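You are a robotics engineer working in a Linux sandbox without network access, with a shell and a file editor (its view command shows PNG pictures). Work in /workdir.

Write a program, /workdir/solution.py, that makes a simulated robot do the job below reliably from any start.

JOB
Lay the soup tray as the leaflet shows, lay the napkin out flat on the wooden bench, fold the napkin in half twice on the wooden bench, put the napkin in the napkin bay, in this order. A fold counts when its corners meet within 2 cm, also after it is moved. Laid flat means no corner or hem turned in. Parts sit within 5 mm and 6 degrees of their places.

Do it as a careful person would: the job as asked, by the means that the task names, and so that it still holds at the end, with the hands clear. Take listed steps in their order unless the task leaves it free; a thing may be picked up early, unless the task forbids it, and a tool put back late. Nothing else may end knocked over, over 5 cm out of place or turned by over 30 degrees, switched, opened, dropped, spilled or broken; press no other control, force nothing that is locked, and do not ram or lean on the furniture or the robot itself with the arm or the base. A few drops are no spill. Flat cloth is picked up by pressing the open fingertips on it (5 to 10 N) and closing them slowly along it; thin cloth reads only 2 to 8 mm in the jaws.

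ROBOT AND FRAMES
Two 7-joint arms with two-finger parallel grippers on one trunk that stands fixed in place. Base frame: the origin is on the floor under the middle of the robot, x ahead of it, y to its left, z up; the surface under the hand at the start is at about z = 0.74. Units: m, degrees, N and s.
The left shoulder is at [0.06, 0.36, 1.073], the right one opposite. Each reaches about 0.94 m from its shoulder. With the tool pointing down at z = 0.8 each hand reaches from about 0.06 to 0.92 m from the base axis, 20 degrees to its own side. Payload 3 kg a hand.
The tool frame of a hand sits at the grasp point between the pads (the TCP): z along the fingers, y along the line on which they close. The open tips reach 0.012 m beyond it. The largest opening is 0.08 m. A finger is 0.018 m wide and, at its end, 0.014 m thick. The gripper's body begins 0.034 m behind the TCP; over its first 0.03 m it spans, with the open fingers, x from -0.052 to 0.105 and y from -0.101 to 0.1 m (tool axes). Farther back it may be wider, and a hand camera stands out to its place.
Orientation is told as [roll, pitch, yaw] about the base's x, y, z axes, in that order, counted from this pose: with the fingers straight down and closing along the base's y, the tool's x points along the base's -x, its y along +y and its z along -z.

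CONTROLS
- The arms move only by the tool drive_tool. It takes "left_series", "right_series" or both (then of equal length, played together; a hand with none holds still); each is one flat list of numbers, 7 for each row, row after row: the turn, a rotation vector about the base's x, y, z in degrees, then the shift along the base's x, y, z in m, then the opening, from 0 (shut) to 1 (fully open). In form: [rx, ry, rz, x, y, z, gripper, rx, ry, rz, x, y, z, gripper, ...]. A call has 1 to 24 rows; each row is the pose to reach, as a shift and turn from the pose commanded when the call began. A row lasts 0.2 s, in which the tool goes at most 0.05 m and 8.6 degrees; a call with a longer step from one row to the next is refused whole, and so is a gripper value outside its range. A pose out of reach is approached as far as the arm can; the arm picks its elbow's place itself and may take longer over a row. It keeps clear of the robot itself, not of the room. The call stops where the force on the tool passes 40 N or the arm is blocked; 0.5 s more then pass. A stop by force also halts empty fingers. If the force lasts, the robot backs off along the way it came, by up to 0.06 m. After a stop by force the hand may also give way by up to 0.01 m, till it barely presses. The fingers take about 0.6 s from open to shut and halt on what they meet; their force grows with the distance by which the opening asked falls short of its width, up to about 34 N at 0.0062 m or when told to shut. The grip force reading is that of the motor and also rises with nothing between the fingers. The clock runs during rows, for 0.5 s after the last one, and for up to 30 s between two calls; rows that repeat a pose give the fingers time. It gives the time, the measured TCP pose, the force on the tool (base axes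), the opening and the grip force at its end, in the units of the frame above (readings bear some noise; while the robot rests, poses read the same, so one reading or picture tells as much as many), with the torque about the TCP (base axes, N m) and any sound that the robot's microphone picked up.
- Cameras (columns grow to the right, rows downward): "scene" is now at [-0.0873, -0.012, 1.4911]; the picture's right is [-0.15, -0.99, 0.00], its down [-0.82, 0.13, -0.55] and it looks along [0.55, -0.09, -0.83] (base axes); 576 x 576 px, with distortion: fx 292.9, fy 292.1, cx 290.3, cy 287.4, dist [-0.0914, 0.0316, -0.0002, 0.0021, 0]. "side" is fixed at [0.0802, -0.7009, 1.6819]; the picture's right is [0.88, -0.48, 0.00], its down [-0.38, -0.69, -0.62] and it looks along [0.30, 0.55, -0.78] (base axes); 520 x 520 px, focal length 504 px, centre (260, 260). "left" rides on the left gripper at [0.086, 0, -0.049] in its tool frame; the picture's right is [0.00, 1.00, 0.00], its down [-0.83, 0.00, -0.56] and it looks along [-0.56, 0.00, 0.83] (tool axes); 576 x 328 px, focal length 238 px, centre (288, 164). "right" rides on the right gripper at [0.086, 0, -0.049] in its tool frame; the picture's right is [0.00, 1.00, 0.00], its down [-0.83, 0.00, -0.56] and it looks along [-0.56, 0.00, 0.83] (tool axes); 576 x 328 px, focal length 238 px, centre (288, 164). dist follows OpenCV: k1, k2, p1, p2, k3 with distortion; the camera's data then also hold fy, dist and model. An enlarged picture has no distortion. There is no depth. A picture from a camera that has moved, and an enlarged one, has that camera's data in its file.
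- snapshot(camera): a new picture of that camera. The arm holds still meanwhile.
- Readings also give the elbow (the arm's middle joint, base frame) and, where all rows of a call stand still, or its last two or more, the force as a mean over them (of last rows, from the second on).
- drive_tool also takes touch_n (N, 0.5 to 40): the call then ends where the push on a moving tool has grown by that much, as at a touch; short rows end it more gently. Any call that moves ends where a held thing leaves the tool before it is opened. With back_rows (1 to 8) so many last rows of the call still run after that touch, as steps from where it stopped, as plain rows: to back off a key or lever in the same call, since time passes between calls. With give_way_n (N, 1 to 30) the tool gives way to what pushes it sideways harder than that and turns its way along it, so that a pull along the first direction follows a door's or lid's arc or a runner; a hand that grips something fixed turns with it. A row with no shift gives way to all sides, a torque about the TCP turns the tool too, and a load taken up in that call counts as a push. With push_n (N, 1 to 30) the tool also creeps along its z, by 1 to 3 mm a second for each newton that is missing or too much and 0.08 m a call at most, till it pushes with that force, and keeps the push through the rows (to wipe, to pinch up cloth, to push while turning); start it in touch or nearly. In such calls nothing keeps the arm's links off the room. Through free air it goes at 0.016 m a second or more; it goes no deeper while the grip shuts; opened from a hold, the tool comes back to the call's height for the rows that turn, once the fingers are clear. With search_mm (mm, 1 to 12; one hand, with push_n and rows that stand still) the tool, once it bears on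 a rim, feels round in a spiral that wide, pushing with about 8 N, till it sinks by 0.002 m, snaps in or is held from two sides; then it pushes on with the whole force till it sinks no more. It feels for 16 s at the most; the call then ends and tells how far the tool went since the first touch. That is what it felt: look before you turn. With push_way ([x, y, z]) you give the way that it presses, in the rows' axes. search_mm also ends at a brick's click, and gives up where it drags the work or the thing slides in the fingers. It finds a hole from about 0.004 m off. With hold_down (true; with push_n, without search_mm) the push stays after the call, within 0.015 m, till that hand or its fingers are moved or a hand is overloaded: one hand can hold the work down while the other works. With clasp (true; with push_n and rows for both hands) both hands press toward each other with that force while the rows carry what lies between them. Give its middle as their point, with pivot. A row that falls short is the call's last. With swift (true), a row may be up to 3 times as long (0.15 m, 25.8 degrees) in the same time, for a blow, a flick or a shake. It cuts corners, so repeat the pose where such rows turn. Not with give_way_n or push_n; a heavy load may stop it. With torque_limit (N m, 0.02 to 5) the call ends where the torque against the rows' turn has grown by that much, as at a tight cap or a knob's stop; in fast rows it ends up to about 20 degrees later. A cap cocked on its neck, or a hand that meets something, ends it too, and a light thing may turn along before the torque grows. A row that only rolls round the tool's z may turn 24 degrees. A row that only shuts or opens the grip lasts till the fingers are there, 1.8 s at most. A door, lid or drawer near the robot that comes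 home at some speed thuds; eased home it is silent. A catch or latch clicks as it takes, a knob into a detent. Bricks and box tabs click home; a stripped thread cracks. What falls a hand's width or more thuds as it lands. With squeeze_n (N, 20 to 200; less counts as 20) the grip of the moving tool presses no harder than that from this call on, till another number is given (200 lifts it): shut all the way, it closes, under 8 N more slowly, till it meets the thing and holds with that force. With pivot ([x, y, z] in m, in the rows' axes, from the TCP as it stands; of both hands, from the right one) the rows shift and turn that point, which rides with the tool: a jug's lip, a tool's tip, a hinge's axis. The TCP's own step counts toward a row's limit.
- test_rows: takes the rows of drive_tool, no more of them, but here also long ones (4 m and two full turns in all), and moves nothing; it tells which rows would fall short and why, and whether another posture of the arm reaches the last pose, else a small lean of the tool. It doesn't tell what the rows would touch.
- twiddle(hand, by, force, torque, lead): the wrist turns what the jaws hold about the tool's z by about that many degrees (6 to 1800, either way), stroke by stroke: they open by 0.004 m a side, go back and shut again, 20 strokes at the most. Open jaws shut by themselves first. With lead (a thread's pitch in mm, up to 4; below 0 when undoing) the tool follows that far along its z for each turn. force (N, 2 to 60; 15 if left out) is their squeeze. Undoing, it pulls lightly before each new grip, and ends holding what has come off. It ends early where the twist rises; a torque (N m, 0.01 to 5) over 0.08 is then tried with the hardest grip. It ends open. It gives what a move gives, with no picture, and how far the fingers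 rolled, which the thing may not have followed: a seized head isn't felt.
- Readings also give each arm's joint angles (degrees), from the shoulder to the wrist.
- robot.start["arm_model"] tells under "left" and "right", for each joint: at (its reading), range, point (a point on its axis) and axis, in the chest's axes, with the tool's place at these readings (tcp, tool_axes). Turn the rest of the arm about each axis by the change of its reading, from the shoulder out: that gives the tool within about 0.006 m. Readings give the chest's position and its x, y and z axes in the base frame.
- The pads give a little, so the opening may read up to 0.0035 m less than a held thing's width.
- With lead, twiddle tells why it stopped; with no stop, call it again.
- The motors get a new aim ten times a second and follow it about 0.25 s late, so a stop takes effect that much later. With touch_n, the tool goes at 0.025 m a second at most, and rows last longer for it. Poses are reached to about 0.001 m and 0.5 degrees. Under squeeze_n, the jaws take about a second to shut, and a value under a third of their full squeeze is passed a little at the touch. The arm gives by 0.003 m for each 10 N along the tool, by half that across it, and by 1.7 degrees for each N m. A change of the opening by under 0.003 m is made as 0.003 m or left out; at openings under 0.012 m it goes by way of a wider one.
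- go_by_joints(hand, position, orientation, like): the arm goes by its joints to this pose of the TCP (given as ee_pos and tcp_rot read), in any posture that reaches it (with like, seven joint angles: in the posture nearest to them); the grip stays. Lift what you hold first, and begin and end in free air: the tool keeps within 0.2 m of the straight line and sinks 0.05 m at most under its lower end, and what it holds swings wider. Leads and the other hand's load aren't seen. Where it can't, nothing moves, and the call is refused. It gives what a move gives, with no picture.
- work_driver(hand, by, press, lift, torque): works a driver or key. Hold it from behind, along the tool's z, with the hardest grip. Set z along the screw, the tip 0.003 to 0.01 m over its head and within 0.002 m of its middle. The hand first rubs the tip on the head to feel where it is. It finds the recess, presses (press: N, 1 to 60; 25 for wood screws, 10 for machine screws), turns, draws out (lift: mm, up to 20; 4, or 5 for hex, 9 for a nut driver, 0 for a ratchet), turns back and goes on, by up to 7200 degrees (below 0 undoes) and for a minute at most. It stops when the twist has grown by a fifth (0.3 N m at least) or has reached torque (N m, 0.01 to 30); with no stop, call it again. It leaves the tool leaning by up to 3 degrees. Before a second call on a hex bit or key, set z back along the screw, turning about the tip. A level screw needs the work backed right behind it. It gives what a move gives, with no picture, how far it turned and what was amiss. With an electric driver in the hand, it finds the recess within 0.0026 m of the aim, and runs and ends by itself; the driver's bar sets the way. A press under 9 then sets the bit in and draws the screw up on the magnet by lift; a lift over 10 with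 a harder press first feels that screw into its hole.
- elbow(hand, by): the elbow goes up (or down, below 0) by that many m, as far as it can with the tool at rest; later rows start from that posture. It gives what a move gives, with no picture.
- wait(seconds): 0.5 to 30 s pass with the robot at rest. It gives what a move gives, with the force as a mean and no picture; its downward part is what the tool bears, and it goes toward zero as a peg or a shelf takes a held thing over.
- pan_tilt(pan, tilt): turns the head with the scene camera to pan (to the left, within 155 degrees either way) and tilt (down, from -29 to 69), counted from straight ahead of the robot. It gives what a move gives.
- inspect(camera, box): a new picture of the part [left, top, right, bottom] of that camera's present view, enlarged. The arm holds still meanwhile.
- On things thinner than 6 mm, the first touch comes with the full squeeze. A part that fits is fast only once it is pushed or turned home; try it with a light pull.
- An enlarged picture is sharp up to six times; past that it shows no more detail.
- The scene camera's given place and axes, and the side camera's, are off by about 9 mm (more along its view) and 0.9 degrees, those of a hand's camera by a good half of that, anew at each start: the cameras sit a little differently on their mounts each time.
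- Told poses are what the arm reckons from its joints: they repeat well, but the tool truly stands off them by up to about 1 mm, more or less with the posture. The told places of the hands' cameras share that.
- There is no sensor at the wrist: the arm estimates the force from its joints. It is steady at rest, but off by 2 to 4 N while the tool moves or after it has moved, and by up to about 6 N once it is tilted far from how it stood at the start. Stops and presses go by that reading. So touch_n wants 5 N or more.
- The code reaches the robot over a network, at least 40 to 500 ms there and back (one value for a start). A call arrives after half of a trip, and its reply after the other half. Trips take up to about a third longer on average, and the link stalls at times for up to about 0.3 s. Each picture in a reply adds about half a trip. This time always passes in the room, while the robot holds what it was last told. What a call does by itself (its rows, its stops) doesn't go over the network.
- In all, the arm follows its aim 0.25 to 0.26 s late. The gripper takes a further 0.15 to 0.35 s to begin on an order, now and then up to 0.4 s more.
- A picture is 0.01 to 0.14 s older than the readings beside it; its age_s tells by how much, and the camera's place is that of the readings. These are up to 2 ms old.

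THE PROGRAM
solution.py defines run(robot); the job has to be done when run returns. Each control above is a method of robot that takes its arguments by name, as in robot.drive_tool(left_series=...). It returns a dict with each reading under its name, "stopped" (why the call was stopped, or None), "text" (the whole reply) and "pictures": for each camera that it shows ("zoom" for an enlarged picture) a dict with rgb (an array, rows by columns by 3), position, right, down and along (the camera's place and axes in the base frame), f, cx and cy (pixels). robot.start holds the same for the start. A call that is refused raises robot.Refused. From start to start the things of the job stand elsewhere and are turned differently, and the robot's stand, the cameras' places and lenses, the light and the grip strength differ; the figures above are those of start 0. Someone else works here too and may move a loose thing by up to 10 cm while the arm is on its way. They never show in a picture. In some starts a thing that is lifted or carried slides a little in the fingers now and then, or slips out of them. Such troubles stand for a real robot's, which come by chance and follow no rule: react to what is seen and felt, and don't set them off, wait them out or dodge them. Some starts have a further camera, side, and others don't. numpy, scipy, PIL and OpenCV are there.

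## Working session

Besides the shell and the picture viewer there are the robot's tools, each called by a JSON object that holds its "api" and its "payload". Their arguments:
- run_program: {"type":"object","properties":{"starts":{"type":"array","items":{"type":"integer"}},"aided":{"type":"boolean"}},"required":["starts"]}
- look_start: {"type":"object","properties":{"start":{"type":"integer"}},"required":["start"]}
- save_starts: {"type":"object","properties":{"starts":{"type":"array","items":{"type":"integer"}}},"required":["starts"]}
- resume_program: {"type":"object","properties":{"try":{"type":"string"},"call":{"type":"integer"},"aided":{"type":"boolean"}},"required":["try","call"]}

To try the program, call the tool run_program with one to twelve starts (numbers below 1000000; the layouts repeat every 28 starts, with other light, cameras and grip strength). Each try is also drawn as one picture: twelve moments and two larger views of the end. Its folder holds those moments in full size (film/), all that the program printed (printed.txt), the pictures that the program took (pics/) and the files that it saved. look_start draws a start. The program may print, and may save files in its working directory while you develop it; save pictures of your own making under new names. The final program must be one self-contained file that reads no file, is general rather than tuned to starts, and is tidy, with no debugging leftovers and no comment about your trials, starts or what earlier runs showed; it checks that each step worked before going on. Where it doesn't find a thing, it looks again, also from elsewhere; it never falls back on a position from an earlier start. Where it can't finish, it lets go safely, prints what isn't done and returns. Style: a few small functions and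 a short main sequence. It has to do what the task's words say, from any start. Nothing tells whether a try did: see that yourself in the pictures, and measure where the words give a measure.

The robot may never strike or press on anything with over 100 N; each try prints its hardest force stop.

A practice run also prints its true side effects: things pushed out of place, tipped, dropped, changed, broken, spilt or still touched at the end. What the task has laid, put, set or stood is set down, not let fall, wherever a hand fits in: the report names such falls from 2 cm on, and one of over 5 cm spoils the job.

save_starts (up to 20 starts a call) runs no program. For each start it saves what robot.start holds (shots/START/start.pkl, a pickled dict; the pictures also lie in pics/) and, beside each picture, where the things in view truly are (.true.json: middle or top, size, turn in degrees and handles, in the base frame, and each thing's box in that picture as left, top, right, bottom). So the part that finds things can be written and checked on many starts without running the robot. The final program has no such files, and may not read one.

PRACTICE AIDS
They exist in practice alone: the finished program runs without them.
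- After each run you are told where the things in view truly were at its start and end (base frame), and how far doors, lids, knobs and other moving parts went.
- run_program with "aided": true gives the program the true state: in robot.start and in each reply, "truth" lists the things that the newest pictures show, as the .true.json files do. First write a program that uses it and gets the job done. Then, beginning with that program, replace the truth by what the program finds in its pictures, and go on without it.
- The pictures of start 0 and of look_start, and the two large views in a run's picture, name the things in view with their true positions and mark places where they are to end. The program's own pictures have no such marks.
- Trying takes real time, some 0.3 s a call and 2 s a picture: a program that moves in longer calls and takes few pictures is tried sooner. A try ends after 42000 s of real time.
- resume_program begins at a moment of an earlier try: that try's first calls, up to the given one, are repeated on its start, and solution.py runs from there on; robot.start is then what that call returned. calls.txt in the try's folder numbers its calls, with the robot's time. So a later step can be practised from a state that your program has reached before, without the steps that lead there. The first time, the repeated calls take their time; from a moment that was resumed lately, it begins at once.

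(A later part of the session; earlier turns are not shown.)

{"api": "run_program", "payload": {"starts": [2,4,6,8,9,10,14,16,17,18,19,23], "aided": true}}

```text
start 2: the program crashed; ended at 0 s after 0 calls; force stops 0; side effects: none; picture: runs/080_start2/film.png
truly, at the start (base frame, m): soup tray middle [0.454, -0.131, 0.751], turned -90.0 degrees; straw bowl stand middle [0.386, -0.369, 0.762], turned -91.0 degrees; clay soup bowl middle [0.362, -0.5, 0.781], turned 9.0 degrees; soup bowl lid middle [0.499, -0.456, 0.771], turned -91.0 degrees; sauce dish middle [0.632, -0.421, 0.767], turned -91.0 degrees; sauce dish middle [0.598, -0.49, 0.767], turned 99.0 degrees; sauce dish middle [0.475, -0.571, 0.763], turned -171.0 degrees; cork coaster middle [0.493, -0.351, 0.757], turned -91.0 degrees; red clay tumbler middle [0.577, -0.353, 0.786], turned -91.0 degrees; salt shaker middle [0.714, -0.437, 0.769], turned 73.0 degrees; napkin middle [0.806, 0.385, 0.757], its own corners [[0.781, 0.355, 0.741], [0.749, 0.398, 0.771], [0.765, 0.471, 0.751], [0.897, 0.318, 0.741]], 29% lying open; wooden bench top [0.68, -0.1, 0.74], turned -90.0 degrees; napkin bay top [0.407, -0.069, 0.746], turned -90.0 degrees; tray leaflet middle [0.765, 0.02, 0.873], turned -96.0 degrees; table ware board middle [0.497, -0.438, 0.745], turned -91.0 degrees
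truly, at the end (base frame, m): soup tray middle [0.454, -0.131, 0.751], turned -90.0 degrees; straw bowl stand middle [0.386, -0.369, 0.762], turned -91.0 degrees; clay soup bowl middle [0.362, -0.5, 0.781], turned 9.0 degrees; soup bowl lid middle [0.499, -0.456, 0.771], turned -91.0 degrees; sauce dish middle [0.632, -0.421, 0.767], turned -91.0 degrees; sauce dish middle [0.598, -0.49, 0.767], turned 99.0 degrees; sauce dish middle [0.475, -0.571, 0.763], turned -171.0 degrees; cork coaster middle [0.493, -0.351, 0.757], turned -91.0 degrees; red clay tumbler middle [0.577, -0.353, 0.786], turned -91.0 degrees; salt shaker middle [0.714, -0.437, 0.769], turned 73.0 degrees; napkin middle [0.806, 0.385, 0.757], its own corners [[0.781, 0.355, 0.741], [0.749, 0.398, 0.771], [0.765, 0.471, 0.751], [0.897, 0.318, 0.741]], 29% lying open; wooden bench top [0.68, -0.1, 0.74], turned -90.0 degrees; napkin bay top [0.407, -0.069, 0.746], turned -90.0 degrees; tray leaflet middle [0.765, 0.02, 0.873], turned -96.0 degrees; table ware board middle [0.497, -0.438, 0.745], turned -91.0 degrees
Traceback (most recent call last):
  File "solution.py", line 2027, in run
    _D['watch']=True; _D['limit']=1050; s=start_no(robot); _D['snaps']=('in bay',)
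                                          ^^^^^^^^
NameError: name 'start_no' is not defined

start 4: the program crashed; ended at 0 s after 0 calls; force stops 0; side effects: none; picture: runs/080_start4/film.png
truly, at the start (base frame, m): soup tray middle [0.407, -0.07, 0.751], turned -90.0 degrees; straw bowl stand middle [0.328, -0.379, 0.762], turned -90.0 degrees; clay soup bowl middle [0.306, -0.55, 0.781], turned -68.0 degrees; soup bowl lid middle [0.443, -0.463, 0.771], turned -90.0 degrees; sauce dish middle [0.556, -0.407, 0.767], turned 140.0 degrees; sauce dish middle [0.575, -0.515, 0.767], turned -90.0 degrees; sauce dish middle [0.447, -0.589, 0.757], turned -46.0 degrees; cork coaster middle [0.434, -0.359, 0.757], turned -90.0 degrees; red clay tumbler middle [0.669, -0.376, 0.776], turned 114.0 degrees; salt shaker middle [0.671, -0.511, 0.769], turned -133.0 degrees; napkin middle [0.813, 0.383, 0.757], its own corners [[0.787, 0.36, 0.741], [0.762, 0.388, 0.758], [0.759, 0.452, 0.742], [0.905, 0.324, 0.741]], 28% lying open; wooden bench top [0.63, -0.1, 0.74], turned -90.0 degrees; napkin bay top [0.361, -0.008, 0.746], turned -90.0 degrees; tray leaflet middle [0.731, -0.099, 0.873], turned -91.0 degrees; table ware board middle [0.44, -0.445, 0.745], turned -90.0 degrees
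truly, at the end (base frame, m): soup tray middle [0.407, -0.07, 0.751], turned -90.0 degrees; straw bowl stand middle [0.328, -0.379, 0.762], turned -90.0 degrees; clay soup bowl middle [0.306, -0.55, 0.781], turned -68.0 degrees; soup bowl lid middle [0.443, -0.463, 0.771], turned -90.0 degrees; sauce dish middle [0.556, -0.407, 0.767], turned 140.0 degrees; sauce dish middle [0.575, -0.515, 0.767], turned -90.0 degrees; sauce dish middle [0.447, -0.589, 0.757], turned -46.0 degrees; cork coaster middle [0.434, -0.359, 0.757], turned -90.0 degrees; red clay tumbler middle [0.669, -0.376, 0.776], turned 114.0 degrees; salt shaker middle [0.671, -0.511, 0.769], turned -133.0 degrees; napkin middle [0.813, 0.383, 0.757], its own corners [[0.787, 0.36, 0.741], [0.762, 0.388, 0.758], [0.759, 0.452, 0.742], [0.905, 0.324, 0.741]], 28% lying open; wooden bench top [0.63, -0.1, 0.74], turned -90.0 degrees; napkin bay top [0.361, -0.008, 0.746], turned -90.0 degrees; tray leaflet middle [0.731, -0.099, 0.873], turned -91.0 degrees; table ware board middle [0.44, -0.445, 0.745], turned -90.0 degrees
Traceback (most recent call last):
  File "solution.py", line 2027, in run
    _D['watch']=True; _D['limit']=1050; s=start_no(robot); _D['snaps']=('in bay',)
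                                          ^^^^^^^^
NameError: name 'start_no' is not defined

start 6: the program crashed; ended at 0 s after 0 calls; force stops 0; side effects: none; picture: runs/080_start6/film.png
truly, at the start (base frame, m): soup tray middle [0.454, -0.077, 0.751], turned -97.0 degrees; straw bowl stand middle [0.269, -0.413, 0.762], turned -96.0 degrees; clay soup bowl middle [0.304, -0.546, 0.781], turned -171.0 degrees; soup bowl lid middle [0.432, -0.456, 0.771], turned -88.0 degrees; sauce dish middle [0.563, -0.413, 0.767], turned -88.0 degrees; sauce dish middle [0.541, -0.547, 0.767], turned -50.0 degrees; sauce dish middle [0.429, -0.552, 0.767], turned -81.0 degrees; cork coaster middle [0.42, -0.352, 0.757], turned -88.0 degrees; red clay tumbler middle [0.504, -0.349, 0.786], turned -88.0 degrees; salt shaker middle [0.664, -0.412, 0.769], turned 148.0 degrees; napkin middle [0.834, 0.411, 0.758], its own corners [[0.805, 0.379, 0.741], [0.777, 0.456, 0.78], [0.783, 0.482, 0.741], [0.909, 0.354, 0.741]], 26% lying open; wooden bench top [0.63, -0.1, 0.74], turned -90.0 degrees; napkin bay top [0.414, -0.01, 0.746], turned -97.0 degrees; tray leaflet middle [0.785, -0.052, 0.873], turned -101.0 degrees; table ware board middle [0.429, -0.438, 0.745], turned -88.0 degrees
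truly, at the end (base frame, m): soup tray middle [0.454, -0.077, 0.751], turned -97.0 degrees; straw bowl stand middle [0.269, -0.413, 0.762], turned -96.0 degrees; clay soup bowl middle [0.304, -0.546, 0.781], turned -171.0 degrees; soup bowl lid middle [0.432, -0.456, 0.771], turned -88.0 degrees; sauce dish middle [0.563, -0.413, 0.767], turned -88.0 degrees; sauce dish middle [0.541, -0.547, 0.767], turned -50.0 degrees; sauce dish middle [0.429, -0.552, 0.767], turned -81.0 degrees; cork coaster middle [0.42, -0.352, 0.757], turned -88.0 degrees; red clay tumbler middle [0.504, -0.349, 0.786], turned -88.0 degrees; salt shaker middle [0.664, -0.412, 0.769], turned 148.0 degrees; napkin middle [0.834, 0.411, 0.758], its own corners [[0.805, 0.379, 0.741], [0.777, 0.456, 0.78], [0.783, 0.482, 0.741], [0.909, 0.354, 0.741]], 26% lying open; wooden bench top [0.63, -0.1, 0.74], turned -90.0 degrees; napkin bay top [0.414, -0.01, 0.746], turned -97.0 degrees; tray leaflet middle [0.785, -0.052, 0.873], turned -101.0 degrees; table ware board middle [0.429, -0.438, 0.745], turned -88.0 degrees
Traceback (most recent call last):
  File "solution.py", line 2027, in run
    _D['watch']=True; _D['limit']=1050; s=start_no(robot); _D['snaps']=('in bay',)
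                                          ^^^^^^^^
NameError: name 'start_no' is not defined

start 8: the program crashed; ended at 0 s after 0 calls; force stops 0; side effects: none; picture: runs/080_start8/film.png
truly, at the start (base frame, m): soup tray middle [0.478, -0.122, 0.751], turned -167.0 degrees; straw bowl stand middle [0.329, -0.405, 0.762], turned -114.0 degrees; clay soup bowl middle [0.34, -0.584, 0.781], turned -5.0 degrees; soup bowl lid middle [0.498, -0.514, 0.771], turned -88.0 degrees; sauce dish middle [0.628, -0.471, 0.767], turned -88.0 degrees; sauce dish middle [0.628, -0.597, 0.767], turned -100.0 degrees; sauce dish middle [0.501, -0.641, 0.757], turned -31.0 degrees; cork coaster middle [0.485, -0.411, 0.757], turned -88.0 degrees; red clay tumbler middle [0.731, -0.447, 0.776], turned -75.0 degrees; salt shaker middle [0.707, -0.519, 0.769], turned 130.0 degrees; napkin middle [0.857, 0.318, 0.756], its own corners [[0.837, 0.279, 0.741], [0.77, 0.302, 0.751], [0.793, 0.372, 0.743], [0.972, 0.29, 0.741]], 32% lying open; wooden bench top [0.68, -0.15, 0.74], turned -90.0 degrees; napkin bay top [0.528, -0.062, 0.746], turned -167.0 degrees; table ware board middle [0.494, -0.497, 0.745], turned -88.0 degrees; tray leaflet middle [0.835, -0.112, 0.873], turned -94.0 degrees
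truly, at the end (base frame, m): soup tray middle [0.478, -0.122, 0.751], turned -167.0 degrees; straw bowl stand middle [0.329, -0.405, 0.762], turned -114.0 degrees; clay soup bowl middle [0.34, -0.584, 0.781], turned -5.0 degrees; soup bowl lid middle [0.498, -0.514, 0.771], turned -88.0 degrees; sauce dish middle [0.628, -0.471, 0.767], turned -88.0 degrees; sauce dish middle [0.628, -0.597, 0.767], turned -100.0 degrees; sauce dish middle [0.501, -0.641, 0.757], turned -31.0 degrees; cork coaster middle [0.485, -0.411, 0.757], turned -88.0 degrees; red clay tumbler middle [0.731, -0.447, 0.776], turned -75.0 degrees; salt shaker middle [0.707, -0.519, 0.769], turned 130.0 degrees; napkin middle [0.857, 0.318, 0.756], its own corners [[0.837, 0.279, 0.741], [0.77, 0.302, 0.751], [0.793, 0.372, 0.743], [0.972, 0.29, 0.741]], 32% lying open; wooden bench top [0.68, -0.15, 0.74], turned -90.0 degrees; napkin bay top [0.528, -0.062, 0.746], turned -167.0 degrees; table ware board middle [0.494, -0.497, 0.745], turned -88.0 degrees; tray leaflet middle [0.835, -0.112, 0.873], turned -94.0 degrees
Traceback (most recent call last):
  File "solution.py", line 2027, in run
    _D['watch']=True; _D['limit']=1050; s=start_no(robot); _D['snaps']=('in bay',)
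                                          ^^^^^^^^
NameError: name 'start_no' is not defined

start 9: the program crashed; ended at 0 s after 0 calls; force stops 0; side effects: none; picture: runs/080_start9/film.png
truly, at the start (base frame, m): soup tray middle [0.44, -0.137, 0.751], turned -97.0 degrees; straw bowl stand middle [0.312, -0.435, 0.762], turned -87.0 degrees; clay soup bowl middle [0.31, -0.578, 0.781], turned 7.0 degrees; soup bowl lid middle [0.43, -0.513, 0.771], turned -87.0 degrees; sauce dish middle [0.676, -0.409, 0.757], turned -25.0 degrees; sauce dish middle [0.565, -0.559, 0.767], turned -87.0 degrees; sauce dish middle [0.527, -0.636, 0.757], turned 91.0 degrees; cork coaster middle [0.413, -0.392, 0.757], turned 9.0 degrees; red clay tumbler middle [0.5, -0.406, 0.786], turned -87.0 degrees; salt shaker middle [0.652, -0.532, 0.769], turned -150.0 degrees; napkin middle [0.764, 0.347, 0.755], its own corners [[0.748, 0.305, 0.741], [0.681, 0.322, 0.751], [0.699, 0.392, 0.759], [0.873, 0.307, 0.741]], 29% lying open; wooden bench top [0.63, -0.15, 0.74], turned -90.0 degrees; napkin bay top [0.401, -0.069, 0.746], turned -97.0 degrees; tray leaflet middle [0.75, -0.097, 0.873], turned -83.0 degrees; table ware board middle [0.427, -0.495, 0.745], turned -87.0 degrees
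truly, at the end (base frame, m): soup tray middle [0.44, -0.137, 0.751], turned -97.0 degrees; straw bowl stand middle [0.312, -0.435, 0.762], turned -87.0 degrees; clay soup bowl middle [0.31, -0.578, 0.781], turned 7.0 degrees; soup bowl lid middle [0.43, -0.513, 0.771], turned -87.0 degrees; sauce dish middle [0.676, -0.409, 0.757], turned -25.0 degrees; sauce dish middle [0.565, -0.559, 0.767], turned -87.0 degrees; sauce dish middle [0.527, -0.636, 0.757], turned 91.0 degrees; cork coaster middle [0.413, -0.392, 0.757], turned 9.0 degrees; red clay tumbler middle [0.5, -0.406, 0.786], turned -87.0 degrees; salt shaker middle [0.652, -0.532, 0.769], turned -150.0 degrees; napkin middle [0.764, 0.347, 0.755], its own corners [[0.748, 0.305, 0.741], [0.681, 0.322, 0.751], [0.699, 0.392, 0.759], [0.873, 0.307, 0.741]], 29% lying open; wooden bench top [0.63, -0.15, 0.74], turned -90.0 degrees; napkin bay top [0.401, -0.069, 0.746], turned -97.0 degrees; tray leaflet middle [0.75, -0.097, 0.873], turned -83.0 degrees; table ware board middle [0.427, -0.495, 0.745], turned -87.0 degrees
Traceback (most recent call last):
  File "solution.py", line 2027, in run
    _D['watch']=True; _D['limit']=1050; s=start_no(robot); _D['snaps']=('in bay',)
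                                          ^^^^^^^^
NameError: name 'start_no' is not defined

start 10: the program crashed; ended at 0 s after 0 calls; force stops 0; side effects: none; picture: runs/080_start10/film.png
truly, at the start (base frame, m): soup tray middle [0.431, -0.054, 0.751], turned -79.0 degrees; straw bowl stand middle [0.289, -0.376, 0.762], turned 167.0 degrees; clay soup bowl middle [0.295, -0.586, 0.777], turned -36.0 degrees; soup bowl lid middle [0.443, -0.463, 0.771], turned -90.0 degrees; sauce dish middle [0.619, -0.403, 0.763], turned 99.0 degrees; sauce dish middle [0.548, -0.487, 0.767], turned -67.0 degrees; sauce dish middle [0.487, -0.58, 0.762], turned 51.0 degrees; cork coaster middle [0.434, -0.359, 0.757], turned -90.0 degrees; red clay tumbler middle [0.518, -0.359, 0.786], turned -90.0 degrees; salt shaker middle [0.658, -0.477, 0.769], turned 71.0 degrees; napkin middle [0.823, 0.378, 0.753], its own corners [[0.784, 0.352, 0.741], [0.755, 0.427, 0.741], [0.836, 0.528, 0.741], [0.9, 0.28, 0.741]], 38% lying open; wooden bench top [0.63, -0.1, 0.74], turned -90.0 degrees; napkin bay top [0.372, -0.002, 0.746], turned -79.0 degrees; tray leaflet middle [0.762, -0.066, 0.873], turned -82.0 degrees; table ware board middle [0.44, -0.445, 0.745], turned -90.0 degrees
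truly, at the end (base frame, m): soup tray middle [0.431, -0.054, 0.751], turned -79.0 degrees; straw bowl stand middle [0.289, -0.376, 0.762], turned 167.0 degrees; clay soup bowl middle [0.295, -0.586, 0.777], turned -36.0 degrees; soup bowl lid middle [0.443, -0.463, 0.771], turned -90.0 degrees; sauce dish middle [0.619, -0.403, 0.763], turned 99.0 degrees; sauce dish middle [0.548, -0.487, 0.767], turned -67.0 degrees; sauce dish middle [0.487, -0.58, 0.762], turned 51.0 degrees; cork coaster middle [0.434, -0.359, 0.757], turned -90.0 degrees; red clay tumbler middle [0.518, -0.359, 0.786], turned -90.0 degrees; salt shaker middle [0.658, -0.477, 0.769], turned 71.0 degrees; napkin middle [0.823, 0.378, 0.753], its own corners [[0.784, 0.352, 0.741], [0.755, 0.427, 0.741], [0.836, 0.528, 0.741], [0.9, 0.28, 0.741]], 38% lying open; wooden bench top [0.63, -0.1, 0.74], turned -90.0 degrees; napkin bay top [0.372, -0.002, 0.746], turned -79.0 degrees; tray leaflet middle [0.762, -0.066, 0.873], turned -82.0 degrees; table ware board middle [0.44, -0.445, 0.745], turned -90.0 degrees
Traceback (most recent call last):
  File "solution.py", line 2027, in run
    _D['watch']=True; _D['limit']=1050; s=start_no(robot); _D['snaps']=('in bay',)
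                                          ^^^^^^^^
NameError: name 'start_no' is not defined

start 14: the program crashed; ended at 0 s after 0 calls; force stops 0; side effects: none; picture: runs/080_start14/film.png
truly, at the start (base frame, m): soup tray middle [0.488, -0.162, 0.751], turned -99.0 degrees; straw bowl stand middle [0.378, -0.429, 0.762], turned -90.0 degrees; clay soup bowl middle [0.344, -0.572, 0.781], turned 51.0 degrees; soup bowl lid middle [0.493, -0.513, 0.771], turned -90.0 degrees; sauce dish middle [0.716, -0.427, 0.757], turned -102.0 degrees; sauce dish middle [0.625, -0.565, 0.767], turned -90.0 degrees; sauce dish middle [0.548, -0.585, 0.767], turned -90.0 degrees; cork coaster middle [0.484, -0.409, 0.757], turned -90.0 degrees; red clay tumbler middle [0.703, -0.531, 0.776], turned 116.0 degrees; salt shaker middle [0.597, -0.393, 0.779], turned 103.0 degrees; napkin middle [0.826, 0.364, 0.756], its own corners [[0.802, 0.331, 0.74], [0.752, 0.38, 0.745], [0.781, 0.405, 0.763], [0.92, 0.303, 0.741]], 29% lying open; wooden bench top [0.68, -0.15, 0.74], turned -90.0 degrees; napkin bay top [0.45, -0.093, 0.746], turned -99.0 degrees; table ware board middle [0.49, -0.495, 0.745], turned -90.0 degrees; tray leaflet middle [0.809, -0.105, 0.873], turned -84.0 degrees
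truly, at the end (base frame, m): soup tray middle [0.488, -0.162, 0.751], turned -99.0 degrees; straw bowl stand middle [0.378, -0.429, 0.762], turned -90.0 degrees; clay soup bowl middle [0.344, -0.572, 0.781], turned 51.0 degrees; soup bowl lid middle [0.493, -0.513, 0.771], turned -90.0 degrees; sauce dish middle [0.716, -0.427, 0.757], turned -102.0 degrees; sauce dish middle [0.625, -0.565, 0.767], turned -90.0 degrees; sauce dish middle [0.548, -0.585, 0.767], turned -90.0 degrees; cork coaster middle [0.484, -0.409, 0.757], turned -90.0 degrees; red clay tumbler middle [0.703, -0.531, 0.776], turned 116.0 degrees; salt shaker middle [0.597, -0.393, 0.779], turned 103.0 degrees; napkin middle [0.826, 0.364, 0.756], its own corners [[0.802, 0.331, 0.74], [0.752, 0.38, 0.745], [0.781, 0.405, 0.763], [0.92, 0.303, 0.741]], 29% lying open; wooden bench top [0.68, -0.15, 0.74], turned -90.0 degrees; napkin bay top [0.45, -0.093, 0.746], turned -99.0 degrees; table ware board middle [0.49, -0.495, 0.745], turned -90.0 degrees; tray leaflet middle [0.809, -0.105, 0.873], turned -84.0 degrees
Traceback (most recent call last):
  File "solution.py", line 2027, in run
    _D['watch']=True; _D['limit']=1050; s=start_no(robot); _D['snaps']=('in bay',)
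                                          ^^^^^^^^
NameError: name 'start_no' is not defined

start 16: the program crashed; ended at 0 s after 0 calls; force stops 0; side effects: none; picture: runs/080_start16/film.png
truly, at the start (base frame, m): soup tray middle [0.485, -0.08, 0.751], turned -89.0 degrees; straw bowl stand middle [0.359, -0.337, 0.762], turned 108.0 degrees; clay soup bowl middle [0.343, -0.487, 0.781], turned -89.0 degrees; soup bowl lid middle [0.493, -0.413, 0.771], turned -90.0 degrees; sauce dish middle [0.625, -0.375, 0.767], turned -90.0 degrees; sauce dish middle [0.625, -0.465, 0.767], turned -90.0 degrees; sauce dish middle [0.548, -0.485, 0.767], turned -90.0 degrees; cork coaster middle [0.512, -0.302, 0.757], turned 81.0 degrees; red clay tumbler middle [0.587, -0.295, 0.786], turned -88.0 degrees; salt shaker middle [0.721, -0.371, 0.769], turned 175.0 degrees; napkin middle [0.835, 0.449, 0.758], its own corners [[0.805, 0.414, 0.741], [0.781, 0.473, 0.786], [0.78, 0.499, 0.749], [0.905, 0.384, 0.741]], 26% lying open; wooden bench top [0.68, -0.05, 0.74], turned -90.0 degrees; napkin bay top [0.437, -0.019, 0.746], turned -89.0 degrees; tray leaflet middle [0.808, -0.026, 0.873], turned -83.0 degrees; table ware board middle [0.49, -0.395, 0.745], turned -90.0 degrees
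truly, at the end (base frame, m): soup tray middle [0.485, -0.08, 0.751], turned -89.0 degrees; straw bowl stand middle [0.359, -0.337, 0.762], turned 108.0 degrees; clay soup bowl middle [0.343, -0.487, 0.781], turned -89.0 degrees; soup bowl lid middle [0.493, -0.413, 0.771], turned -90.0 degrees; sauce dish middle [0.625, -0.375, 0.767], turned -90.0 degrees; sauce dish middle [0.625, -0.465, 0.767], turned -90.0 degrees; sauce dish middle [0.548, -0.485, 0.767], turned -90.0 degrees; cork coaster middle [0.512, -0.302, 0.757], turned 81.0 degrees; red clay tumbler middle [0.587, -0.295, 0.786], turned -88.0 degrees; salt shaker middle [0.721, -0.371, 0.769], turned 175.0 degrees; napkin middle [0.835, 0.449, 0.758], its own corners [[0.805, 0.414, 0.741], [0.781, 0.473, 0.786], [0.78, 0.499, 0.749], [0.905, 0.384, 0.741]], 26% lying open; wooden bench top [0.68, -0.05, 0.74], turned -90.0 degrees; napkin bay top [0.437, -0.019, 0.746], turned -89.0 degrees; tray leaflet middle [0.808, -0.026, 0.873], turned -83.0 degrees; table ware board middle [0.49, -0.395, 0.745], turned -90.0 degrees
Traceback (most recent call last):
  File "solution.py", line 2027, in run
    _D['watch']=True; _D['limit']=1050; s=start_no(robot); _D['snaps']=('in bay',)
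                                          ^^^^^^^^
NameError: name 'start_no' is not defined

start 17: the program crashed; ended at 0 s after 0 calls; force stops 0; side effects: none; picture: runs/080_start17/film.png
truly, at the start (base frame, m): soup tray middle [0.415, -0.021, 0.751], turned -96.0 degrees; straw bowl stand middle [0.328, -0.379, 0.762], turned -90.0 degrees; clay soup bowl middle [0.332, -0.507, 0.781], turned -90.0 degrees; soup bowl lid middle [0.443, -0.463, 0.771], turned -90.0 degrees; sauce dish middle [0.541, -0.429, 0.767], turned 9.0 degrees; sauce dish middle [0.575, -0.515, 0.767], turned -90.0 degrees; sauce dish middle [0.428, -0.588, 0.757], turned -6.0 degrees; cork coaster middle [0.434, -0.359, 0.757], turned -90.0 degrees; red clay tumbler middle [0.518, -0.359, 0.786], turned -90.0 degrees; salt shaker middle [0.638, -0.493, 0.769], turned -58.0 degrees; napkin middle [0.823, 0.398, 0.756], its own corners [[0.785, 0.377, 0.741], [0.76, 0.442, 0.743], [0.857, 0.534, 0.741], [0.87, 0.298, 0.741]], 34% lying open; wooden bench top [0.63, -0.1, 0.74], turned -90.0 degrees; napkin bay top [0.374, 0.045, 0.746], turned -96.0 degrees; tray leaflet middle [0.779, -0.047, 0.873], turned -97.0 degrees; table ware board middle [0.44, -0.445, 0.745], turned -90.0 degrees
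truly, at the end (base frame, m): soup tray middle [0.415, -0.021, 0.751], turned -96.0 degrees; straw bowl stand middle [0.328, -0.379, 0.762], turned -90.0 degrees; clay soup bowl middle [0.332, -0.507, 0.781], turned -90.0 degrees; soup bowl lid middle [0.443, -0.463, 0.771], turned -90.0 degrees; sauce dish middle [0.541, -0.429, 0.767], turned 9.0 degrees; sauce dish middle [0.575, -0.515, 0.767], turned -90.0 degrees; sauce dish middle [0.428, -0.588, 0.757], turned -6.0 degrees; cork coaster middle [0.434, -0.359, 0.757], turned -90.0 degrees; red clay tumbler middle [0.518, -0.359, 0.786], turned -90.0 degrees; salt shaker middle [0.638, -0.493, 0.769], turned -58.0 degrees; napkin middle [0.823, 0.398, 0.756], its own corners [[0.785, 0.377, 0.741], [0.76, 0.442, 0.743], [0.857, 0.534, 0.741], [0.87, 0.298, 0.741]], 34% lying open; wooden bench top [0.63, -0.1, 0.74], turned -90.0 degrees; napkin bay top [0.374, 0.045, 0.746], turned -96.0 degrees; tray leaflet middle [0.779, -0.047, 0.873], turned -97.0 degrees; table ware board middle [0.44, -0.445, 0.745], turned -90.0 degrees
Traceback (most recent call last):
  File "solution.py", line 2027, in run
    _D['watch']=True; _D['limit']=1050; s=start_no(robot); _D['snaps']=('in bay',)
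                                          ^^^^^^^^
NameError: name 'start_no' is not defined

start 18: the program crashed; ended at 0 s after 0 calls; force stops 0; side effects: none; picture: runs/080_start18/film.png
truly, at the start (base frame, m): soup tray middle [0.432, -0.034, 0.751], turned -179.0 degrees; straw bowl stand middle [0.328, -0.379, 0.762], turned -90.0 degrees; clay soup bowl middle [0.289, -0.595, 0.776], turned -143.0 degrees; soup bowl lid middle [0.443, -0.463, 0.771], turned -90.0 degrees; sauce dish middle [0.629, -0.43, 0.757], turned -17.0 degrees; sauce dish middle [0.554, -0.464, 0.767], turned -180.0 degrees; sauce dish middle [0.462, -0.587, 0.757], turned -13.0 degrees; cork coaster middle [0.43, -0.34, 0.757], turned 94.0 degrees; red clay tumbler middle [0.509, -0.339, 0.786], turned -2.0 degrees; salt shaker middle [0.635, -0.353, 0.769], turned -138.0 degrees; napkin middle [0.806, 0.356, 0.754], its own corners [[0.769, 0.331, 0.74], [0.716, 0.378, 0.761], [0.8, 0.514, 0.741], [0.916, 0.277, 0.741]], 40% lying open; wooden bench top [0.63, -0.1, 0.74], turned -90.0 degrees; napkin bay top [0.492, 0.014, 0.746], turned -179.0 degrees; tray leaflet middle [0.76, -0.019, 0.873], turned -96.0 degrees; table ware board middle [0.44, -0.445, 0.745], turned -90.0 degrees
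truly, at the end (base frame, m): soup tray middle [0.432, -0.034, 0.751], turned -179.0 degrees; straw bowl stand middle [0.328, -0.379, 0.762], turned -90.0 degrees; clay soup bowl middle [0.289, -0.595, 0.776], turned -143.0 degrees; soup bowl lid middle [0.443, -0.463, 0.771], turned -90.0 degrees; sauce dish middle [0.629, -0.43, 0.757], turned -17.0 degrees; sauce dish middle [0.554, -0.464, 0.767], turned -180.0 degrees; sauce dish middle [0.462, -0.587, 0.757], turned -13.0 degrees; cork coaster middle [0.43, -0.34, 0.757], turned 94.0 degrees; red clay tumbler middle [0.509, -0.339, 0.786], turned -2.0 degrees; salt shaker middle [0.635, -0.353, 0.769], turned -138.0 degrees; napkin middle [0.806, 0.356, 0.754], its own corners [[0.769, 0.331, 0.74], [0.716, 0.378, 0.761], [0.8, 0.514, 0.741], [0.916, 0.277, 0.741]], 40% lying open; wooden bench top [0.63, -0.1, 0.74], turned -90.0 degrees; napkin bay top [0.492, 0.014, 0.746], turned -179.0 degrees; tray leaflet middle [0.76, -0.019, 0.873], turned -96.0 degrees; table ware board middle [0.44, -0.445, 0.745], turned -90.0 degrees
Traceback (most recent call last):
  File "solution.py", line 2027, in run
    _D['watch']=True; _D['limit']=1050; s=start_no(robot); _D['snaps']=('in bay',)
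                                          ^^^^^^^^
NameError: name 'start_no' is not defined

start 19: the program crashed; ended at 0 s after 0 calls; force stops 0; side effects: none; picture: runs/080_start19/film.png
truly, at the start (base frame, m): soup tray middle [0.486, -0.167, 0.751], turned -96.0 degrees; straw bowl stand middle [0.378, -0.479, 0.762], turned -90.0 degrees; clay soup bowl middle [0.343, -0.62, 0.781], turned -61.0 degrees; soup bowl lid middle [0.493, -0.563, 0.771], turned -90.0 degrees; sauce dish middle [0.625, -0.525, 0.767], turned -90.0 degrees; sauce dish middle [0.625, -0.615, 0.767], turned -90.0 degrees; sauce dish middle [0.538, -0.678, 0.763], turned -104.0 degrees; cork coaster middle [0.484, -0.459, 0.757], turned -90.0 degrees; red clay tumbler middle [0.725, -0.538, 0.776], turned 67.0 degrees; salt shaker middle [0.585, -0.457, 0.779], turned 75.0 degrees; napkin middle [0.79, 0.3, 0.753], its own corners [[0.752, 0.263, 0.74], [0.698, 0.312, 0.741], [0.783, 0.457, 0.741], [0.885, 0.218, 0.741]], 40% lying open; wooden bench top [0.68, -0.2, 0.74], turned -90.0 degrees; napkin bay top [0.446, -0.1, 0.746], turned -96.0 degrees; tray leaflet middle [0.788, -0.267, 0.873], turned -91.0 degrees; table ware board middle [0.49, -0.545, 0.745], turned -90.0 degrees
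truly, at the end (base frame, m): soup tray middle [0.486, -0.167, 0.751], turned -96.0 degrees; straw bowl stand middle [0.378, -0.479, 0.762], turned -90.0 degrees; clay soup bowl middle [0.343, -0.62, 0.781], turned -61.0 degrees; soup bowl lid middle [0.493, -0.563, 0.771], turned -90.0 degrees; sauce dish middle [0.625, -0.525, 0.767], turned -90.0 degrees; sauce dish middle [0.625, -0.615, 0.767], turned -90.0 degrees; sauce dish middle [0.538, -0.678, 0.763], turned -104.0 degrees; cork coaster middle [0.484, -0.459, 0.757], turned -90.0 degrees; red clay tumbler middle [0.725, -0.538, 0.776], turned 67.0 degrees; salt shaker middle [0.585, -0.457, 0.779], turned 75.0 degrees; napkin middle [0.79, 0.3, 0.753], its own corners [[0.752, 0.263, 0.74], [0.698, 0.312, 0.741], [0.783, 0.457, 0.741], [0.885, 0.218, 0.741]], 40% lying open; wooden bench top [0.68, -0.2, 0.74], turned -90.0 degrees; napkin bay top [0.446, -0.1, 0.746], turned -96.0 degrees; tray leaflet middle [0.788, -0.267, 0.873], turned -91.0 degrees; table ware board middle [0.49, -0.545, 0.745], turned -90.0 degrees
Traceback (most recent call last):
  File "solution.py", line 2027, in run
    _D['watch']=True; _D['limit']=1050; s=start_no(robot); _D['snaps']=('in bay',)
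                                          ^^^^^^^^
NameError: name 'start_no' is not defined

start 23: the program crashed; ended at 0 s after 0 calls; force stops 0; side effects: none; picture: runs/080_start23/film.png
truly, at the start (base frame, m): soup tray middle [0.482, -0.157, 0.751], turned 105.0 degrees; straw bowl stand middle [0.378, -0.429, 0.762], turned -90.0 degrees; clay soup bowl middle [0.337, -0.583, 0.781], turned 19.0 degrees; soup bowl lid middle [0.493, -0.513, 0.771], turned -90.0 degrees; sauce dish middle [0.703, -0.463, 0.757], turned 74.0 degrees; sauce dish middle [0.61, -0.639, 0.757], turned 112.0 degrees; sauce dish middle [0.515, -0.63, 0.762], turned -37.0 degrees; cork coaster middle [0.484, -0.409, 0.757], turned -90.0 degrees; red clay tumbler middle [0.698, -0.551, 0.776], turned 100.0 degrees; salt shaker middle [0.633, -0.405, 0.779], turned -90.0 degrees; napkin middle [0.831, 0.359, 0.756], its own corners [[0.792, 0.322, 0.741], [0.745, 0.39, 0.748], [0.867, 0.434, 0.746], [0.898, 0.257, 0.741]], 36% lying open; wooden bench top [0.68, -0.15, 0.74], turned -90.0 degrees; napkin bay top [0.543, -0.205, 0.746], turned 105.0 degrees; tray leaflet middle [0.835, -0.19, 0.873], turned -102.0 degrees; table ware board middle [0.49, -0.495, 0.745], turned -90.0 degrees
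truly, at the end (base frame, m): soup tray middle [0.482, -0.157, 0.751], turned 105.0 degrees; straw bowl stand middle [0.378, -0.429, 0.762], turned -90.0 degrees; clay soup bowl middle [0.337, -0.583, 0.781], turned 19.0 degrees; soup bowl lid middle [0.493, -0.513, 0.771], turned -90.0 degrees; sauce dish middle [0.703, -0.463, 0.757], turned 74.0 degrees; sauce dish middle [0.61, -0.639, 0.757], turned 112.0 degrees; sauce dish middle [0.515, -0.63, 0.762], turned -37.0 degrees; cork coaster middle [0.484, -0.409, 0.757], turned -90.0 degrees; red clay tumbler middle [0.698, -0.551, 0.776], turned 100.0 degrees; salt shaker middle [0.633, -0.405, 0.779], turned -90.0 degrees; napkin middle [0.831, 0.359, 0.756], its own corners [[0.792, 0.322, 0.741], [0.745, 0.39, 0.748], [0.867, 0.434, 0.746], [0.898, 0.257, 0.741]], 36% lying open; wooden bench top [0.68, -0.15, 0.74], turned -90.0 degrees; napkin bay top [0.543, -0.205, 0.746], turned 105.0 degrees; tray leaflet middle [0.835, -0.19, 0.873], turned -102.0 degrees; table ware board middle [0.49, -0.495, 0.745], turned -90.0 degrees
Traceback (most recent call last):
  File "solution.py", line 2027, in run
    _D['watch']=True; _D['limit']=1050; s=start_no(robot); _D['snaps']=('in bay',)
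                                          ^^^^^^^^
NameError: name 'start_no' is not defined
```

```bash
cd /workdir && grep -n "def start_no" -A6 dev/*.py | head -20; cat build.py; echo ----; cat dev/full_run.py | cut -c1-200; echo ---; cat dev/mock.py | cut -c1-220
```

```text
dev/cloth_run.py:2:def start_no(robot):
dev/cloth_run.py-3-    m=_re.search(r'start(\d+)',_os.getcwd())
dev/cloth_run.py-4-    key=tuple(np.round(robot.start['left_ee_pos'],3))
dev/cloth_run.py-5-    return int(m[1]) if m else _STARTS.get(key,0)
dev/cloth_run.py-6-def setup(robot):
dev/cloth_run.py-7-    _D['watch']=True
dev/cloth_run.py-8-    bench=Bench(Arms(robot))
"""python build.py [final] [extra.py]: join part/*.py into solution.py"""
import glob,sys
src=''.join(open(f).read() for f in sorted(glob.glob('/workdir/part/*.py')))
if 'final' in sys.argv: src=''.join(l for l in src.splitlines(True) if not l.rstrip().endswith('# DEV'))
else:
    src+=open('/workdir/dev/hooks.py').read()
    for f in sys.argv[1:]: src+='\n\n'+open(f).read()
compile(src,'solution.py','exec'); open('/workdir/solution.py','w').write(src); print(len(src.splitlines()),'lines')
----
_run=run
def run(robot):
    _D['watch']=True; _D['limit']=1050; s=start_no(robot); _D['snaps']=('in bay',)
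    KNOB['aside']=(0.045,0.033)[_ORDER.index(s)%2 if s in _ORDER else 0]; note('start',s,KNOB)
    robot.pan_tilt(pan=10,tilt=52)
    try: _run(robot); note('END')
    except Exception:
        import traceback; note('CRASH',traceback.format_exc())
_ORDER=[2,4,6,8,9,10,14,16,17,18,19,23]
_STARTS={(0.496, 0.175, 1.02): 0, (0.518, 0.177, 1.041): 1, (0.601, 0.231, 1.052): 2, (0.539, 0.196, 1.068): 3, (0.577, 0.224, 1.039): 4, (0.5, 0.152, 0.999): 5, (0.602, 0.341, 1.073): 6, (0.406, 0.05
---
"""mock.py RUN [extra.py]: run the cloth steps on a kinematic stand-in that replays RUN's napkin views"""
import sys; ARGS=sys.argv[1:]; sys.argv=sys.argv[:1]
import os; os.environ['OFFLINE']=os.environ.get('V','0')
exec(open('/workdir/dev/sheets.py').read())
class Mock:
    class Refused(Exception): pass
    def __init__(self,s):
        self.start=pickle.load(open('/workdir/shots/%d/start.pkl'%s,'rb')); self.s=dict(self.start); self.s['stopped']=None; self.n=0
    def drive_tool(self,**k):
        self.n+=1
        for h in HANDS:
            if h+'_series' in k:
                r=np.array(k[h+'_series']).reshape(-1,7); assert 1<=len(r)<=24
                d=np.diff(np.vstack([np.zeros(7),r]),axis=0); assert np.linalg.norm(d[:,3:6],axis=1).max()<=0.05,d
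                R=Rot.from_rotvec(np.vstack([np.zeros(3),r[:,:3]]),degrees=True); assert np.degrees((R[1:]*R[:-1].inv()).magnitude()).max()<=8.6
                self.s[h+'_ee_pos']=list(np.array(self.s[h+'_ee_pos'])+r[-1,3:6])
                self.s[h+'_tcp_rot']=list((R[-1]*Rot.from_euler('xyz',self.s[h+'_tcp_rot'],degrees=True)).as_euler('xyz',degrees=True))
                self.s[h+'_gripper_width']=max(0.002,r[-1,6]*.08); self.s[h+'_grip_force']=30*(r[-1,6]==0)
                self.s['time_s']+=len(r)*.2/2+.3
        return dict(self.s)
    def go_by_joints(self,hand,position,orientation,like):
        self.s[hand+'_ee_pos'],self.s[hand+'_tcp_rot']=position,orientation; return dict(self.s)
    def snapshot(self,camera): return dict(self.s,truth=DEV['truth'])
    def test_rows(self,**k):
        assert all(len(v)<=24*7 for v in k.values()); return dict(text='every row is in reach')
    def pan_tilt(self,**k): return dict(self.s)
    def wait(self,**k): return dict(self.s)
RUN=ARGS[0]; S=int(RUN.split('start')[1])%28
for f in ARGS[1:]: exec(open(f).read())
_seq=[d for d in sheets(RUN) if d['share']>0.06]
def look_at_napkin(bench,xy,span=0.42):
    d=_seq.pop(0) if len(_seq)>1 else _seq[0]
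    sh=Sheet(getview(RUN,d['n']),d['mid'],BENCH+.001); note_sheet(sh); return sh
def aim_at_corners(bench,hold): return hold
def setup(robot):
    bench=Bench(Arms(robot)); b=pickle.load(open(rundir(RUN)+'/bench.pkl','rb'))
    bench.tray,bench.leaflet,bench.front,bench.left=b['tray'],b['leaflet'],b['front'],b['left']
    for step in LAYING: bench.pieces.append(place_of(bench,step))
    return bench
_note=note
def note(*a):
    if a and a[0] in('CRASH','UNFINISHED'): print(*a)
    else: _note(*a)
if 'NOREQ' in os.environ:
    def require(c,t): pass
    _bte=bring_to_edge
    def bring_to_edge(bench,sheet,way):
        try: return _bte(bench,sheet,way)
        except Unfinished:
            L=.3 if way==90 else .15; y=bench.left+JUT
            return np.array([[.58,y],[.43,y],[.43,y-L],[.58,y-L]])
r=Mock(S); t=time.time(); run(r); print('ok',r.n,'calls',round(time.time()-t),'s; views left',len(_seq))
```

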